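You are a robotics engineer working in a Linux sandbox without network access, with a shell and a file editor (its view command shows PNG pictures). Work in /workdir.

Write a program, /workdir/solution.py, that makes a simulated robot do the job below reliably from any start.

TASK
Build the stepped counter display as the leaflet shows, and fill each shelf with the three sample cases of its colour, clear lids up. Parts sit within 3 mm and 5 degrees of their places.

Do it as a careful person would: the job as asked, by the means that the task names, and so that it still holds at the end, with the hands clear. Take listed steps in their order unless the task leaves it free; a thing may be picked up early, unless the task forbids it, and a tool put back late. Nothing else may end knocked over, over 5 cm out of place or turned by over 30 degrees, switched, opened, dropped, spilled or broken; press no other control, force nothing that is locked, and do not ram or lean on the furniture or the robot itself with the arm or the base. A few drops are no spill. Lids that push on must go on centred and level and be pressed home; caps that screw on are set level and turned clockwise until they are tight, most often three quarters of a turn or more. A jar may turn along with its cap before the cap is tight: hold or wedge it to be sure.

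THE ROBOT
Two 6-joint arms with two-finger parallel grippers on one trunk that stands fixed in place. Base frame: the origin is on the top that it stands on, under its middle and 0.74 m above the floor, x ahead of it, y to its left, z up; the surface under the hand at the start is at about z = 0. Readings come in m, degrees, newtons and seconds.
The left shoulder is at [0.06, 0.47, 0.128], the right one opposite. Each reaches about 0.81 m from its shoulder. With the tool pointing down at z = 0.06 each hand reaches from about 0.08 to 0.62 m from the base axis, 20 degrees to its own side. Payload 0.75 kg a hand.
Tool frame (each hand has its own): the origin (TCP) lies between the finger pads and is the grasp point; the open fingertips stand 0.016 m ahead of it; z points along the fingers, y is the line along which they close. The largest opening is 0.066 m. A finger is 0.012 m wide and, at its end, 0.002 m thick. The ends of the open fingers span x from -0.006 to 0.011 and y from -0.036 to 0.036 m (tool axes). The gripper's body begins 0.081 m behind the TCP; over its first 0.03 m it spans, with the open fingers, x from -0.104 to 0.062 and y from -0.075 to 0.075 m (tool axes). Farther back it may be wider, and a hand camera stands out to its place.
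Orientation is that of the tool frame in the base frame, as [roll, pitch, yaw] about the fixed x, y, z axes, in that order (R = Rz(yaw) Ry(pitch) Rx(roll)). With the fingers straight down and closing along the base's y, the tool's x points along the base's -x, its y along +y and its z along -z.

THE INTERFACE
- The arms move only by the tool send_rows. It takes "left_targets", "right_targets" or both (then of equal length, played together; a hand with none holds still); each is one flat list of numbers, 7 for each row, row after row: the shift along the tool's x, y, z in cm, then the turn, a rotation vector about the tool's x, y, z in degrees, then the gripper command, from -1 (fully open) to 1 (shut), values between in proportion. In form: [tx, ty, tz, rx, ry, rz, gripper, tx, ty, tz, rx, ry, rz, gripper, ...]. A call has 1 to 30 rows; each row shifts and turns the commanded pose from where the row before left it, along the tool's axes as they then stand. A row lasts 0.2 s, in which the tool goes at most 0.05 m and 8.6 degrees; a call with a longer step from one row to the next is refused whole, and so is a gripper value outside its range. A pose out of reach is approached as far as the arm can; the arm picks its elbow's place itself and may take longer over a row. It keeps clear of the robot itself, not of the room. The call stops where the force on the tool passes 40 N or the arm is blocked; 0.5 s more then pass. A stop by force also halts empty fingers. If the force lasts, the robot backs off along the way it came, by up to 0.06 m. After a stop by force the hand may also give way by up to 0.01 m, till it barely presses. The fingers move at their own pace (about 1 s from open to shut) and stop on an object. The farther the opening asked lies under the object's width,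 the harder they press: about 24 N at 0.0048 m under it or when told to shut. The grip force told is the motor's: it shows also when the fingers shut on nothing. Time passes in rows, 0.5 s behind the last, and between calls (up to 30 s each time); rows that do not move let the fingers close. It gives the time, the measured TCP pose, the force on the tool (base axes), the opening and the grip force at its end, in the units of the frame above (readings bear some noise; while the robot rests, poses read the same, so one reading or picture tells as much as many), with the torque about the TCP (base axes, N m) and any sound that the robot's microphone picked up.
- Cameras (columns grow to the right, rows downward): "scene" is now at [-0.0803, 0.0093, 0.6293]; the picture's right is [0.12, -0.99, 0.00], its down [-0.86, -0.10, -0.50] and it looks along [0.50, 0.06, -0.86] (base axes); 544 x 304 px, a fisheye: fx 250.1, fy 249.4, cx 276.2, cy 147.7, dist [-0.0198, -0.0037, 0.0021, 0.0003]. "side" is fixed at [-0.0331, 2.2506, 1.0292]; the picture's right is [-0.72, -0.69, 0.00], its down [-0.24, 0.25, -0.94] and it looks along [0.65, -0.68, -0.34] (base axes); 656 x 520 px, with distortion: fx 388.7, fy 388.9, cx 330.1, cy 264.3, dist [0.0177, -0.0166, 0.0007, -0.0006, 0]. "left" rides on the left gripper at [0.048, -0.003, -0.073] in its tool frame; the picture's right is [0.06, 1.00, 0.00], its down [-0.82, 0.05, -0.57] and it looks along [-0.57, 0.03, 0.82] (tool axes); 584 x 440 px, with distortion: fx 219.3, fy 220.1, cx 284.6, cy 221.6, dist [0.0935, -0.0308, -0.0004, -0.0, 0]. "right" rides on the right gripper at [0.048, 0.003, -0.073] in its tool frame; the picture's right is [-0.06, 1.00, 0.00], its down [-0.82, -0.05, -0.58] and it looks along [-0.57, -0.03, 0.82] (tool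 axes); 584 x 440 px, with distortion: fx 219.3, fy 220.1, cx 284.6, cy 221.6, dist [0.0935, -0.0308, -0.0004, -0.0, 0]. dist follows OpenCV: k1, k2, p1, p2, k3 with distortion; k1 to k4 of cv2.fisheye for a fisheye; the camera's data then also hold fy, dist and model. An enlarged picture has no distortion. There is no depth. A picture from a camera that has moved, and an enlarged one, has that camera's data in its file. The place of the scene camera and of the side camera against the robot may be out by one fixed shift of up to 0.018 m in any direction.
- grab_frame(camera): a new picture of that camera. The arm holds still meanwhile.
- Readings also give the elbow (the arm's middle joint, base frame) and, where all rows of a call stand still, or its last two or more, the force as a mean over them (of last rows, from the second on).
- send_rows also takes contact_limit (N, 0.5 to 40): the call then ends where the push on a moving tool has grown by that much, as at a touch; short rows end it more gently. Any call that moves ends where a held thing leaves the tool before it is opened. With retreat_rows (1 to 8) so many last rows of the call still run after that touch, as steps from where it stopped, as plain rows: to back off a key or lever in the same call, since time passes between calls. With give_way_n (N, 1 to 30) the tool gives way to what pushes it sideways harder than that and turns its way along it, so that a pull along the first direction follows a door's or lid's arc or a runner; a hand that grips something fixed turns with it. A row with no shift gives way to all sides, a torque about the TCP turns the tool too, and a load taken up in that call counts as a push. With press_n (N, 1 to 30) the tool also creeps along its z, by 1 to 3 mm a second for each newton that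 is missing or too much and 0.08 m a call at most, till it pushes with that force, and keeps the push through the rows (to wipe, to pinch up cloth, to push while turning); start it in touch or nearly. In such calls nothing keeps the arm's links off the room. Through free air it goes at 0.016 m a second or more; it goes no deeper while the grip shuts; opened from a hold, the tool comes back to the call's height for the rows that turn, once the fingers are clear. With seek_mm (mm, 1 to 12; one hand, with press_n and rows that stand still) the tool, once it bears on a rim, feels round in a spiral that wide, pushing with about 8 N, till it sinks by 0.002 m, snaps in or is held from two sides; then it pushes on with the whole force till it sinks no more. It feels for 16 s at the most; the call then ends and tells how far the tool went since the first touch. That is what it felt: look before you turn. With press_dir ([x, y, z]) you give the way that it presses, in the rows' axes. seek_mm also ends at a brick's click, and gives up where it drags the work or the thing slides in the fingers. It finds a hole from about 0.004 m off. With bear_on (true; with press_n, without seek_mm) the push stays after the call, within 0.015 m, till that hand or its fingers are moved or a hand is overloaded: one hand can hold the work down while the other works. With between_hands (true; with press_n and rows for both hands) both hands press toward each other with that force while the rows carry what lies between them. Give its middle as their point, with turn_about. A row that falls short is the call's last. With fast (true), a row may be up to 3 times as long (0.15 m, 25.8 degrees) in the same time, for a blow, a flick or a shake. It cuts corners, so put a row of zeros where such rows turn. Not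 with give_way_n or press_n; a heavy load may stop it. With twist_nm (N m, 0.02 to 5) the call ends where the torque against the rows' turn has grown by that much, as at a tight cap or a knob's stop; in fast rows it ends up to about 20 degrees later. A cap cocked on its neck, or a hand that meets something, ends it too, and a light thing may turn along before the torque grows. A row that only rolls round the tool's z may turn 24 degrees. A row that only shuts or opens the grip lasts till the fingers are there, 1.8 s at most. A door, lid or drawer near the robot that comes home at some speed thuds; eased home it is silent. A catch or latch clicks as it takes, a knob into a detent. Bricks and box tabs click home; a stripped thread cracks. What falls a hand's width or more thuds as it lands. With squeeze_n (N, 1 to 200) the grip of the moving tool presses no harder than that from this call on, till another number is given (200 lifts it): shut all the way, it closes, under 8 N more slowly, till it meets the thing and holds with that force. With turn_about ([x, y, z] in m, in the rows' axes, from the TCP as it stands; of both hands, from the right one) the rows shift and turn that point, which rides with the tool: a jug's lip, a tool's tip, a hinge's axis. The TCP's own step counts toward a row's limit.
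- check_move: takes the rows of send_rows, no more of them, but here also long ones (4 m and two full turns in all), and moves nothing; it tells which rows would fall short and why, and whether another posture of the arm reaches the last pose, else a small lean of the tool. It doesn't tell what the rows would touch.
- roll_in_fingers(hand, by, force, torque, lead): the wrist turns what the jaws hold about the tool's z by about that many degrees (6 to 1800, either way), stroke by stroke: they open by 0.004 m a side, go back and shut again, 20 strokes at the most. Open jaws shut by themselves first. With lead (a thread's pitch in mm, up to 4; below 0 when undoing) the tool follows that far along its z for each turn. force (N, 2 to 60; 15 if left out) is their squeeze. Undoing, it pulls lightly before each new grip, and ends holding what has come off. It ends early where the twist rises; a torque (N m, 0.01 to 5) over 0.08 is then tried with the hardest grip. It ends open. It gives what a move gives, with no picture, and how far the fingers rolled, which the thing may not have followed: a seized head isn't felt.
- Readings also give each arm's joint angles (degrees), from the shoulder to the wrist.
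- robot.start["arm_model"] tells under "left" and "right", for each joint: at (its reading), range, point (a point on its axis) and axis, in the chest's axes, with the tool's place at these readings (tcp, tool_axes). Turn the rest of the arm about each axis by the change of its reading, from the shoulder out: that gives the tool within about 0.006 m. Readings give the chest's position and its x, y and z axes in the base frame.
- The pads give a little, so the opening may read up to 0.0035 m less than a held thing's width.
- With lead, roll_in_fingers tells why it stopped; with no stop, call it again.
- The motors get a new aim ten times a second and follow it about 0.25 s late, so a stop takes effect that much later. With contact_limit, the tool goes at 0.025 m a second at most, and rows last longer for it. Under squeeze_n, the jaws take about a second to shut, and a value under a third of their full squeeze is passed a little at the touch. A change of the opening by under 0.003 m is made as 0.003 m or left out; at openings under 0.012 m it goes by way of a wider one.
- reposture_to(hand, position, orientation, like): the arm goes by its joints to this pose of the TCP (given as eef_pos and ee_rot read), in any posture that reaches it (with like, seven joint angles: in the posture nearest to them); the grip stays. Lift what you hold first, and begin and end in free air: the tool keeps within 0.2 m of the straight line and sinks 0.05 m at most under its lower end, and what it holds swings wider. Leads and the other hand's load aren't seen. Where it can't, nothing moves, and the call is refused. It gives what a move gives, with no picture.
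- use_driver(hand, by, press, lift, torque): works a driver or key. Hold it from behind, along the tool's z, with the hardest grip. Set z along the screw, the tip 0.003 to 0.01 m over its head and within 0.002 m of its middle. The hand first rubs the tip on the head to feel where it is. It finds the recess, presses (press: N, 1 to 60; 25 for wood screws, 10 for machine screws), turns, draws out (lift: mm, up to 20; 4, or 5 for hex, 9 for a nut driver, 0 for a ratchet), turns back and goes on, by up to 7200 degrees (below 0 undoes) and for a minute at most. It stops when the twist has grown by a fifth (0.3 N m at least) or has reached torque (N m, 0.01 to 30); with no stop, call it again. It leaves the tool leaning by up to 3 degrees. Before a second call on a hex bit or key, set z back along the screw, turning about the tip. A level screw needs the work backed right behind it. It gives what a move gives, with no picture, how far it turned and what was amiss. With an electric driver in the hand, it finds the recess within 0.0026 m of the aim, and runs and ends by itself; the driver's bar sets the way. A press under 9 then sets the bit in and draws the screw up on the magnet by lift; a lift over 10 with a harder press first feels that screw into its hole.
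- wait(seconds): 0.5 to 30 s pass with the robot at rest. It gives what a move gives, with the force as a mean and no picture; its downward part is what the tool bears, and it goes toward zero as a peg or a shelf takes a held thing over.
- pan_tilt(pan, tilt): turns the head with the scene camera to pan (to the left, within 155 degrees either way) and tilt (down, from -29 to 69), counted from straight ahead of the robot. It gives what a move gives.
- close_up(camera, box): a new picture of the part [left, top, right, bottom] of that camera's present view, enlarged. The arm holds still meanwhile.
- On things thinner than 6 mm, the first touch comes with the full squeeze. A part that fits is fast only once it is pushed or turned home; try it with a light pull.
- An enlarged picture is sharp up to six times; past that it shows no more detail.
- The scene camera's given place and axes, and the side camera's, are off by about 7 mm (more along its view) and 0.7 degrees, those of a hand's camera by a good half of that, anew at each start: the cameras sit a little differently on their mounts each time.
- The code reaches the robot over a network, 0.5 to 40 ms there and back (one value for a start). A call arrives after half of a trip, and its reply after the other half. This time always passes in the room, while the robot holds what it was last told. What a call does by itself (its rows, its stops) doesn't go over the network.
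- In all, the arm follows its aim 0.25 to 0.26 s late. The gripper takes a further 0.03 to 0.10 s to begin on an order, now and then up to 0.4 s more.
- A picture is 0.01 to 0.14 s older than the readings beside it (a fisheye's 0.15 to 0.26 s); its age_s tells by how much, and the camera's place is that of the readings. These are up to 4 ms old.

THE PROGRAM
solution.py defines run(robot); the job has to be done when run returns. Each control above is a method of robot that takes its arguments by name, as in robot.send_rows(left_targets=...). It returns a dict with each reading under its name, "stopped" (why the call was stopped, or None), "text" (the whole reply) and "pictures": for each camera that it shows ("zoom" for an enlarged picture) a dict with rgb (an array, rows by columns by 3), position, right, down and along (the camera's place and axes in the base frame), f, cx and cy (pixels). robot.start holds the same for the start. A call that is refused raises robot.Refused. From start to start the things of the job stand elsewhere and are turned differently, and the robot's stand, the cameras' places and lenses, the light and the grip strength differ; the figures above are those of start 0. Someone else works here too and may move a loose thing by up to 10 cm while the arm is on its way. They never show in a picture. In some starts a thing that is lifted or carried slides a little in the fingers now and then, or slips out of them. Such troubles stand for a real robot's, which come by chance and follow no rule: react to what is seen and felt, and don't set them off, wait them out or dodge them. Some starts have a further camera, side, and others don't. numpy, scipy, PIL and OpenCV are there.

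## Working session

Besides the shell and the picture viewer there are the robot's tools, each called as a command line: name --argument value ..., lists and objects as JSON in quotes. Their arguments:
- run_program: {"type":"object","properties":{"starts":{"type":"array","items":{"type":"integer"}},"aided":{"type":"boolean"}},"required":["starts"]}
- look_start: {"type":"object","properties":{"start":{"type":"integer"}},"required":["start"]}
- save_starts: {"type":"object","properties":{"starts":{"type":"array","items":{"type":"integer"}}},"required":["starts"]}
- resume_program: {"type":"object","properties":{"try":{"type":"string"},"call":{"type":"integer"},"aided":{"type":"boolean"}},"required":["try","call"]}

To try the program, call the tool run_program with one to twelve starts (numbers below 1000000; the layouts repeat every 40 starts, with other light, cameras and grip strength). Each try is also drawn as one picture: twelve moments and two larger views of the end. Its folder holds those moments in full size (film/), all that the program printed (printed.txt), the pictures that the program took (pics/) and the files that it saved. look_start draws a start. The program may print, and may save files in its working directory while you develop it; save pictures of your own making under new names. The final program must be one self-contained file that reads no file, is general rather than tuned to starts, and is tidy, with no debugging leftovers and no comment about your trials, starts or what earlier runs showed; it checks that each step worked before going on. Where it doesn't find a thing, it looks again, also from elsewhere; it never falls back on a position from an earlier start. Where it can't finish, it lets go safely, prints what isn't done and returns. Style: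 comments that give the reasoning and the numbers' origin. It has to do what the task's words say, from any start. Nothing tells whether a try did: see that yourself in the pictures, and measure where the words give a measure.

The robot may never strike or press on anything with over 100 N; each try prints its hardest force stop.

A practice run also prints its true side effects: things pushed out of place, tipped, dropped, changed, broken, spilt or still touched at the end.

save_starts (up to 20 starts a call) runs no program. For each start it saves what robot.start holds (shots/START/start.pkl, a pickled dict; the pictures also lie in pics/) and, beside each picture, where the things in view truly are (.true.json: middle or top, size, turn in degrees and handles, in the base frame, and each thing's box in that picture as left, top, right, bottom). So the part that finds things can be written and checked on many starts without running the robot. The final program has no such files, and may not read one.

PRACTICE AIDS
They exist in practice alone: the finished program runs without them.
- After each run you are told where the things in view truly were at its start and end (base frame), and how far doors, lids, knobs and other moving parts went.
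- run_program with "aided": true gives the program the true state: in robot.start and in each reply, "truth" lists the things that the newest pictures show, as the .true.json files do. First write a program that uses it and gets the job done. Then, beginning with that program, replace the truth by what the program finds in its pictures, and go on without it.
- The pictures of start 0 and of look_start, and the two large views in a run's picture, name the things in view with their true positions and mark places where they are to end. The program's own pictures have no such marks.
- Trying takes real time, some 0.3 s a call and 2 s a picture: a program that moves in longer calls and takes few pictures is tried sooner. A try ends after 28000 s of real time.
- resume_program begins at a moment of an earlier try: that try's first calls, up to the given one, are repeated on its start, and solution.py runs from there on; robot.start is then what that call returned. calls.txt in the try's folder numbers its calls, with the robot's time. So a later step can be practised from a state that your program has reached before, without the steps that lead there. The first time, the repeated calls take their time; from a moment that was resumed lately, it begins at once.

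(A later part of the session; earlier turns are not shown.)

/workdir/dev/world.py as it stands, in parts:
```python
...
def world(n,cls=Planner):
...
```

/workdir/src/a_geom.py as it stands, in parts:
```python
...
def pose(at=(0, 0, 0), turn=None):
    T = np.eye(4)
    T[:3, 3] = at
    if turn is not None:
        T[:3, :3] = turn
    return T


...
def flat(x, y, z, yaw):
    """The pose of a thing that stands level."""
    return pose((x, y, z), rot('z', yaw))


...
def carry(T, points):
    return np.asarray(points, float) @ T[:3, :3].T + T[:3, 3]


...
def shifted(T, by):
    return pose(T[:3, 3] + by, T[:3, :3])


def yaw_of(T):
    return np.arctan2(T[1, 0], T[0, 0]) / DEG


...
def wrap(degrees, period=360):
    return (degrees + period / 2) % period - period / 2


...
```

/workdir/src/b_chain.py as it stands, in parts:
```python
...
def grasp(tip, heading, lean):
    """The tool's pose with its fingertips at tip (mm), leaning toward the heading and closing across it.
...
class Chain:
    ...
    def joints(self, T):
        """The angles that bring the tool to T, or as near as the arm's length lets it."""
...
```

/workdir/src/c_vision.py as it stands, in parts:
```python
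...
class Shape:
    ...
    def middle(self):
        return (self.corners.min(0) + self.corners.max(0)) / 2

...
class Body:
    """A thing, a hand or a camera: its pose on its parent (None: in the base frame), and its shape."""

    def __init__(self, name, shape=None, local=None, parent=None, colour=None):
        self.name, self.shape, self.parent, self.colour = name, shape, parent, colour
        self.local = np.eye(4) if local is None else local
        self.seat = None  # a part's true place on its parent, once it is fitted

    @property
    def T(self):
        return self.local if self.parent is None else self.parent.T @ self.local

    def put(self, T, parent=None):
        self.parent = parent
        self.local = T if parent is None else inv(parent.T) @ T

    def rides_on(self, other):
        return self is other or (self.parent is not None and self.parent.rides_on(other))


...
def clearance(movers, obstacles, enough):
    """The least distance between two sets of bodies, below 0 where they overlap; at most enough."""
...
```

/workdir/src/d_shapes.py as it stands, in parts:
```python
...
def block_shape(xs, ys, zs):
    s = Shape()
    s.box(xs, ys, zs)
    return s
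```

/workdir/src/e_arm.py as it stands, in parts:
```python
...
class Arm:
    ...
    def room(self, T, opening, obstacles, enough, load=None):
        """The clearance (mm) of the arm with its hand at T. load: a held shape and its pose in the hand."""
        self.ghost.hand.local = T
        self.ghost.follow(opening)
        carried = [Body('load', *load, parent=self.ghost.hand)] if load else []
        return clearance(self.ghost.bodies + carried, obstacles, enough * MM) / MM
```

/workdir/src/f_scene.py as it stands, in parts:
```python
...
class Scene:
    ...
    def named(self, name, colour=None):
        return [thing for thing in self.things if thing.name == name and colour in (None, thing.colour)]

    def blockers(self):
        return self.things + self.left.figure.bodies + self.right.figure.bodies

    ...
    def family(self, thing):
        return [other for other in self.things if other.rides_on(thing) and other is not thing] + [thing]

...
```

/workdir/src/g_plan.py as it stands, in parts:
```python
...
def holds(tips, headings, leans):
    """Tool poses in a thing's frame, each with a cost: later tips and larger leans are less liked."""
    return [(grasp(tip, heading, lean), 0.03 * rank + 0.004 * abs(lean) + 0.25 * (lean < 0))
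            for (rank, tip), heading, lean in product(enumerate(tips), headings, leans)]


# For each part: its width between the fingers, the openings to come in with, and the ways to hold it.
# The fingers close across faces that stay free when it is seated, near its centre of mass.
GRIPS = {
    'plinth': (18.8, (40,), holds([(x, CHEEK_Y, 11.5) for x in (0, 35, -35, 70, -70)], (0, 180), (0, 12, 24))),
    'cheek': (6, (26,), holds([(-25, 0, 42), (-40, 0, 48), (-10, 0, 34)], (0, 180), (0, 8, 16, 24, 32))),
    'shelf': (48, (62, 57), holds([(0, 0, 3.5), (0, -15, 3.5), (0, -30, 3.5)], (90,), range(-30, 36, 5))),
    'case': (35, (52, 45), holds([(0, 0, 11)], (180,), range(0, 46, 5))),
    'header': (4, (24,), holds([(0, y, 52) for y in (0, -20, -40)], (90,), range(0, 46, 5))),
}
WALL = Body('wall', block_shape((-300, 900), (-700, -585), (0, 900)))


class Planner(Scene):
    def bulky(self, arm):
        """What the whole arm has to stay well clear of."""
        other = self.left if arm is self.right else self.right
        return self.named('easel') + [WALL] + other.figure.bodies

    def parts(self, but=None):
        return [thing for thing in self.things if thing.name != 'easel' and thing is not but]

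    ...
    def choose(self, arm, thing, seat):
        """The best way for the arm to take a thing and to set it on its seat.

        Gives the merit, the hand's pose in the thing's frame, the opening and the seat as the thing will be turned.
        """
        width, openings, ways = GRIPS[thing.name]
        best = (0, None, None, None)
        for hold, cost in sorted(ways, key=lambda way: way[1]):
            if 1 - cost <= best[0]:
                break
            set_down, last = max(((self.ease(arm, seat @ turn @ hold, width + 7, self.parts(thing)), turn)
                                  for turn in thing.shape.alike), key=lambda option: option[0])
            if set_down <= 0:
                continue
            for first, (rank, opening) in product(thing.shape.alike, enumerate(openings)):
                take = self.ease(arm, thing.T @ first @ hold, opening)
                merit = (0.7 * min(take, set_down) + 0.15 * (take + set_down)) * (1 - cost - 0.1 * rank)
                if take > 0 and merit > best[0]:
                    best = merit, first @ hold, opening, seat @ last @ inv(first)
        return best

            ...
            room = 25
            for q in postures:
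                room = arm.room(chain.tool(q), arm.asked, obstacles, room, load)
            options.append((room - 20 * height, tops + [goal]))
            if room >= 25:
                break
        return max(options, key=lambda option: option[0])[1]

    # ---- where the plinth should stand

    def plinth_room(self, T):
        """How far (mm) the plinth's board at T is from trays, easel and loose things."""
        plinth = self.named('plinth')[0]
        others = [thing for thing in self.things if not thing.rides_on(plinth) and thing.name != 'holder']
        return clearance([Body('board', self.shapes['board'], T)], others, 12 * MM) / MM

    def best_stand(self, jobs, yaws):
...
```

```bash
cd /workdir; python3 - <<'E'
s=open('src/g_plan.py').read()
a=s.index('# For each part'); b=s.index('class Planner')
s=s[:a]+'''# For each part: its width between the fingers, the openings to come in with, and the ways to hold it.
# The fingers close across faces that stay free when it is seated, near its centre of mass.
GRIPS = {
    'cheek': (6, (26,), holds([(-25, 0, 42), (-40, 0, 48), (-10, 0, 34)], (0, 180), (0, 8, 16, 24, 32))),
    'shelf': (48, (62, 57), holds([(0, 0, 3.5), (0, -15, 3.5), (0, -30, 3.5)], (90,), range(-30, 36, 5))),
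    'case': (35, (52, 45), holds([(0, 0, 11)], (180,), range(0, 46, 5))),
    'header': (4, (24,), holds([(0, y, 52) for y in (0, -20, -40)], (90,), range(0, 46, 5))),
}
# The same for sliding: the plinth by a ridge, a shelf by the wall between two pockets.
SLIDES = {
    'plinth': (18.8, (40,), holds([(x, CHEEK_Y, 11.5) for x in (0, 35, -35, 70, -70)], (0, 180), (0, 12, 24))),
    'shelf': (17.6, (30,), holds([(0, 27, 7.5)], (0, 180), (16, 24, 32, 40))),
}
WALL = Body('wall', block_shape((-300, 900), (-700, -585), (0, 900)))


'''+s[b:]
s=s.replace("self.ease(arm, seat @ turn @ hold, width + 7, self.parts(thing))","self.ease(arm, seat @ turn @ hold, openings[-1], self.parts(thing))").replace("        width, openings, ways = GRIPS[thing.name]\n","        _, openings, ways = GRIPS[thing.name]\n")
a=s.index('    # ---- where the plinth')
s=s[:a]+'''    # ---- where the plinth should stand, and how it gets there

    def plinth_room(self, T):
        """How far (mm) the plinth's board at T is from trays, easel and loose things."""
        others = [thing for thing in self.things if not thing.rides_on(self.plinth) and thing.name != 'holder']
        return clearance([Body('board', self.shapes['board'], T)], others, 12 * MM) / MM

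    def best_stand(self, for_cheeks):
        """The free pose of the plinth that best suits the arms, and its merit (1: ample, 0: tight).

        The left arm sets the cheeks, with the grooves pointing at it. Then the right arm sets the shelves,
        their length pointing at it, and the left arm fills them from the front.
        """
        if for_cheeks:
            jobs = [(self.left, grasp((-25, y, BOARD + 42), 0, 16)) for y in (-CHEEK_Y, CHEEK_Y)]
            yaws = range(-90, -19, 10)
        else:
            front, _, back = [np.array([x, 0, BOARD + tread]) for x, tread in STEPS.values()]
            jobs = [(self.right, grasp(shelf + (0, 0, 3.5), -90, 25)) for shelf in (front, back)]
            jobs += [(self.left, grasp(back + (0, y, 15), 180, 35)) for y in POCKETS[::2]]
            yaws = range(110, 171, 10)

        def slack(T):
            return min(arm.chain.slack(arm.chain.joints(T @ hand)) for arm, hand in jobs) / 40

        stands = [flat(x, y, 0, yaw) for x, y, yaw in product(np.arange(0.42, 0.57, 0.01), np.arange(-0.1, 0.06, 0.01), yaws)]
        best = (-np.inf, None)
        for merit, T in sorted(((slack(T), T) for T in stands), key=lambda stand: -stand[0]):
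            if merit <= best[0]:
                break
            merit = min(merit, (self.plinth_room(T) - 4) / 8 + 0.3)
            for arm, hand in jobs:
                if merit > best[0]:
                    merit = min(merit, (arm.room(T @ hand, 45, self.named('easel'), 40) - 8) / 32)
            best = max(best, (merit, T), key=lambda stand: stand[0])
        return best

    def plinth_way(self, goal, turn):
        """Poses of the plinth from here to the goal, turning by so many degrees and dodging what is near."""
        start = self.plinth.T
        count = int(max(gap(start, goal)[0] / 15, abs(turn) / 10)) + 1
        dodges = sorted((np.array([x, y, 0]) * MM for x, y in product(range(0, 25, 6), range(-30, 31, 5))), key=norm)
        way = [start]
        for part in np.arange(1, count + 1) / count:
            T = flat(*(start[:2, 3] * (1 - part) + goal[:2, 3] * part), 0, yaw_of(start) + turn * part)
            best = (-np.inf, T)
            for dodge in dodges:
                best = max(best, (min(self.plinth_room(shifted(T, dodge)), 6), shifted(T, dodge)), key=lambda b: b[0])
                if best[0] >= 6:
                    break
            way.append(best[1])
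        return way

    def best_stroke(self, thing, way):
        """The arm and the hold that slide a thing farthest along its way, and how many steps of it they manage."""
        _, (opening,), ways = SLIDES[thing.name]
        fixed = [other for other in self.parts() if not other.rides_on(thing)]
        riders = [Body(rider.name, rider.shape, way[0] @ inv(thing.T) @ rider.T) for rider in self.family(thing)[:-1]]
        best = (0, None, None, 0)
        for arm, (hold, cost), turn in product(self.arms, ways, thing.shape.alike):
            hands = [T @ turn @ hold for T in way]
            postures = np.array([arm.chain.joints(T) for T in hands])
            fine = np.array([arm.chain.slack(q) > 6 for q in postures])
            fine[1:] &= np.abs(np.diff(postures, axis=0)).max(1) < 40
            count = np.cumprod(fine).sum() - 1
            if count - cost <= best[0] or self.ease(arm, hands[0], opening, fixed + riders) < 0.3:
                continue
            count = next((k for k in range(count) if self.ease(arm, hands[k + 1], opening, fixed) < 0.3), count)
            if count - cost > best[0]:
                best = count - cost, arm, turn @ hold, count
        return best[1:]

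    def plinth_turn(self, goal, period):
        """Which way round to turn the plinth: the one that leaves least undone, then the one with fewer strokes."""
        short = wrap(yaw_of(goal) - yaw_of(self.plinth.T), period)
        options = []
        for turn in (short, short - np.sign(short) * period):
            way, strokes, count = self.plinth_way(goal, turn), 0, 1
            while count and len(way) > 1:
                count = self.best_stroke(self.plinth, way)[2]
                way, strokes = way[count:], strokes + 1
            options.append((max(len(way), 2), strokes, abs(turn), turn))
        return min(options)[-1]

    def best_push(self, y, far):
        """The arm, and its poses from before the touch on, for pushing the easel back by so many mm
        with shut fingers, low on its board and as near to y (mm along it) as can be."""
        easel = self.named('easel')[0]
        start = easel.local
        for aside in sorted(range(-180, 181, 30), key=lambda aside: abs(aside - y)):
            options = []
            for arm, z, heading, lean in product(self.arms, (25, 50), (0, 180), range(-30, 31, 10)):
                # The board leans back by 30 degrees, and a fingertip reaches 6 mm from its middle.
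                touch = grasp((6 - z * np.tan(30 * DEG), aside, z), heading, lean)
                before, after = (start @ shifted(touch, (ahead * MM, 0, 0)) for ahead in (18, -far))
                ease = min(self.ease(arm, before, 0), arm.chain.slack(arm.chain.joints(after)) / 18)
                if ease > 0 and arm.room(after, 0, self.parts(), 5) >= 5:
                    options.append((ease - 0.002 * z, arm, before, after))
            if options and max(option[0] for option in options) > 0.05:
                return max(options, key=lambda option: option[0])[1:]
        return None, None, None
'''
open('src/g_plan.py','w').write(s)
s=open('src/f_scene.py').read()
s=s.replace('''    def blockers(self):''','''    @property
    def plinth(self):
        return self.named('plinth')[0]

    def blockers(self):''')
open('src/f_scene.py','w').write(s)
E
cd dev; cat > t17.py <<'E'
from world import *
import time
def seat(k): return pose((0,k*.088,.009))
for n in map(int,sys.argv[2:]):
    s=world(n); P=s.plinth; t=time.time(); o='%2d'%n
    m=[s.best_stand(k)[0] for k in(1,0)]; o+=' m%.2f %.2f'%tuple(m)
    if min(m)<float(sys.argv[1]):
        e=s.named('easel')[0]; arm,b,a=s.best_push(0,33); o+=' push %s %s'%(arm and arm.name,arm and carry(inv(e.T)@b,TIP/1).round(3)); e.local=e.local@pose((-.033,0,0))
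    def go(ch,period):
        global o
        m,G=s.best_stand(ch); turn=s.plinth_turn(G,period); o+=' | %.2f (%.2f %.2f %4.0f) t%4.0f'%(m,*G[:2,3],yaw_of(G),turn)
        for k in range(6):
            way=s.plinth_way(G,turn); arm,hold,c=s.best_stroke(P,way)
            if not c: o+=' STUCK'; P.local=way[-1]; break
            o+=' %s%d/%d'%(arm.name[0],c,len(way)-1); turn-=wrap(yaw_of(way[c])-yaw_of(P.T)); P.local=way[c]
            if c==len(way)-1: break
        P.local=G
    go(True,180)
    ch=sorted(s.named('cheek'),key=lambda b:b.T[1,3])
    for c,k in zip(ch,(-1,1)): o+=' %.1f'%s.choose(s.left,c,P.T@seat(k))[0]; c.parent=P; c.local=seat(k)
    sh=lambda c:pose((STEPS[c][0]*MM,0,(9+STEPS[c][1])*MM))
    go(False,360)
    for col in STEPS:
        b=s.named('shelf',col)[0]; m=s.choose(s.right,b,P.T@sh(col))[0]
        if m<0.15:
            way=[shifted(b.T,b.T[:3,0]*np.sign(-b.T[0,0])*k*0.012) for k in range(7)]; arm,hold,c=s.best_stroke(b,way); o+=' (%.1f pull%d)'%(m,c); b.local=way[c]; m=s.choose(s.right,b,P.T@sh(col))[0]
        o+=' %.1f'%m; b.parent=P; b.local=sh(col)
    mc=[]
    for col in STEPS:
        for b,k in zip(s.named('case',col),(1,-1,0)):
            L=sh(col)@pose((0,k*.054,.004)); mc.append(s.choose(s.left,b,P.T@L)[0]); b.parent=P; b.local=L
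    print(o,'c%.1f'%min(mc),'h%.1f'%s.choose(s.right,s.named('header')[0],P.T@pose((FORK_X*MM,0,0.081)))[0],'%ds'%(time.time()-t),flush=True)
E
(python3 t17.py 0.2 $(seq 0 9) > v/a.txt 2>&1 &  python3 t17.py 0.2 $(seq 10 19) > v/b.txt 2>&1; wait); cat v/a.txt v/b.txt | tr -s ' '
```

```text
 0 m0.22 0.33 | 0.22 (0.45 0.01 -50) t -60 r7/7 0.7 0.9 | 0.33 (0.45 0.01 120) t-190 r11/20 r9/9 0.4 0.4 (0.0 pull6) 0.6 c0.3 h0.9 6s
 1 m0.74 0.69 | 0.74 (0.42 0.01 -60) t -54 r6/6 0.9 1.0 | 0.69 (0.42 -0.00 130) t-170 r10/18 r8/8 0.6 0.6 0.7 c0.5 h0.9 4s
 2 m-0.00 0.11 push right [ 0.01 -0. 0.03] | 0.40 (0.42 -0.03 -70) t 1 r10/10 0.8 0.9 | 0.50 (0.42 -0.03 110) t-180 r12/19 r7/7 0.6 0.6 0.4 c0.4 h1.0 5s
 3 m0.40 0.41 | 0.40 (0.45 -0.04 -50) t -47 r5/5 0.8 0.9 | 0.41 (0.45 -0.04 130) t-180 r9/19 r10/10 0.4 0.4 0.6 c0.4 h0.9 4s
 4 m0.38 0.29 | 0.38 (0.44 -0.04 -60) t 37 r8/8 0.9 0.9 | 0.29 (0.43 -0.04 110) t 170 r10/18 l8/8 0.3 0.4 0.6 c0.4 h1.0 4s
 5 m0.59 0.28 | 0.59 (0.45 0.01 -60) t -67 l12/12 0.9 0.9 | 0.28 (0.49 0.01 150) t-150 r5/16 l11/11 0.3 0.4 0.3 c0.4 h0.9 3s
 6 m0.05 0.31 push right [ 0.01 -0. 0.03] | 0.40 (0.42 -0.03 -70) t -70 r8/8 0.9 0.9 | 0.50 (0.42 -0.03 110) t-180 r14/19 r5/5 0.6 0.6 0.2 c0.5 h1.0 5s
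 7 m0.61 0.02 push left [ 0.01 -0. 0.03] | 0.69 (0.44 -0.00 -50) t 31 r10/10 1.0 1.0 | 0.40 (0.42 0.01 170) t-140 r5/15 l10/10 0.4 0.4 (0.0 pull6) 0.5 c0.4 h0.9 4s
 8 m0.54 0.31 | 0.54 (0.46 0.01 -60) t -76 r6/10 r4/4 0.8 0.9 | 0.31 (0.49 0.01 140) t-160 r7/17 l10/10 0.4 0.4 0.4 c0.4 h0.9 3s
 9 m0.40 0.35 | 0.40 (0.42 -0.00 -80) t 82 r9/9 1.0 0.9 | 0.35 (0.46 -0.02 120) t-160 l11/17 r6/6 0.4 0.5 0.7 c0.4 h0.9 4s
10 m-0.27 -0.35 push right [ 0.01 -0. 0.03] | 0.10 (0.49 0.02 -60) t -64 r7/7 0.6 0.9 | 0.15 (0.50 0.01 130) t-170 r7/18 r10/11 r1/1 0.3 0.4 0.4 c0.3 h0.9 7s
11 m0.47 0.08 push left [ 0.01 -0. 0.03] | 0.64 (0.44 0.01 -60) t -51 r6/6 0.9 0.9 | 0.61 (0.45 -0.00 130) t-170 r8/18 r10/10 0.5 0.5 0.6 c0.5 h0.9 4s
12 m-0.12 -0.11 push right [0.01 0. 0.03] | 0.32 (0.46 -0.04 -50) t -30 r7/7 0.8 0.9 | 0.30 (0.45 -0.04 130) t-180 r9/19 r10/10 0.5 0.5 0.6 c0.4 h0.9 5s
13 m0.67 0.56 | 0.67 (0.45 0.03 -60) t -52 l6/6 1.0 1.0 | 0.56 (0.46 0.02 140) t-160 r6/17 l11/11 0.5 0.4 0.5 c0.5 h0.9 3s
14 m0.10 0.15 push left [0.01 0. 0.03] | 0.44 (0.44 -0.04 -50) t -49 r10/10 0.8 0.9 | 0.47 (0.44 -0.04 130) t-180 r9/19 r10/10 0.5 0.5 0.6 c0.4 h1.0 4s
15 m0.40 0.41 | 0.40 (0.45 -0.04 -50) t -33 r5/5 0.8 0.9 | 0.41 (0.45 -0.04 130) t-180 r9/19 r10/10 0.5 0.5 0.7 c0.4 h1.0 3s
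16 m0.40 0.43 | 0.40 (0.45 -0.04 -50) t 51 r8/8 0.8 0.9 | 0.43 (0.44 -0.04 120) t 170 r10/18 l8/8 0.4 0.5 0.7 c0.4 h1.0 5s
17 m-0.10 0.15 push right [ 0.01 -0. 0.03] | 0.38 (0.44 -0.04 -60) t 62 r8/8 0.8 0.9 | 0.47 (0.44 -0.04 130) t-170 r9/18 r9/9 0.5 0.6 0.7 c0.4 h1.0 4s
18 m0.20 0.15 push left [0.01 0. 0.03] | 0.45 (0.43 -0.04 -60) t 51 l6/6 0.9 0.9 | 0.47 (0.44 -0.04 130) t-170 r8/18 r10/10 0.5 0.5 0.6 c0.2 h1.0 4s
19 m-0.27 -0.38 push left [-0.01 -0. 0.05] | -0.06 (0.44 -0.03 -70) t -70 r8/8 0.8 0.9 | 0.11 (0.45 -0.03 110) t-180 r5/19 r14/14 0.2 0.5 0.5 c0.3 h1.0 11s
```

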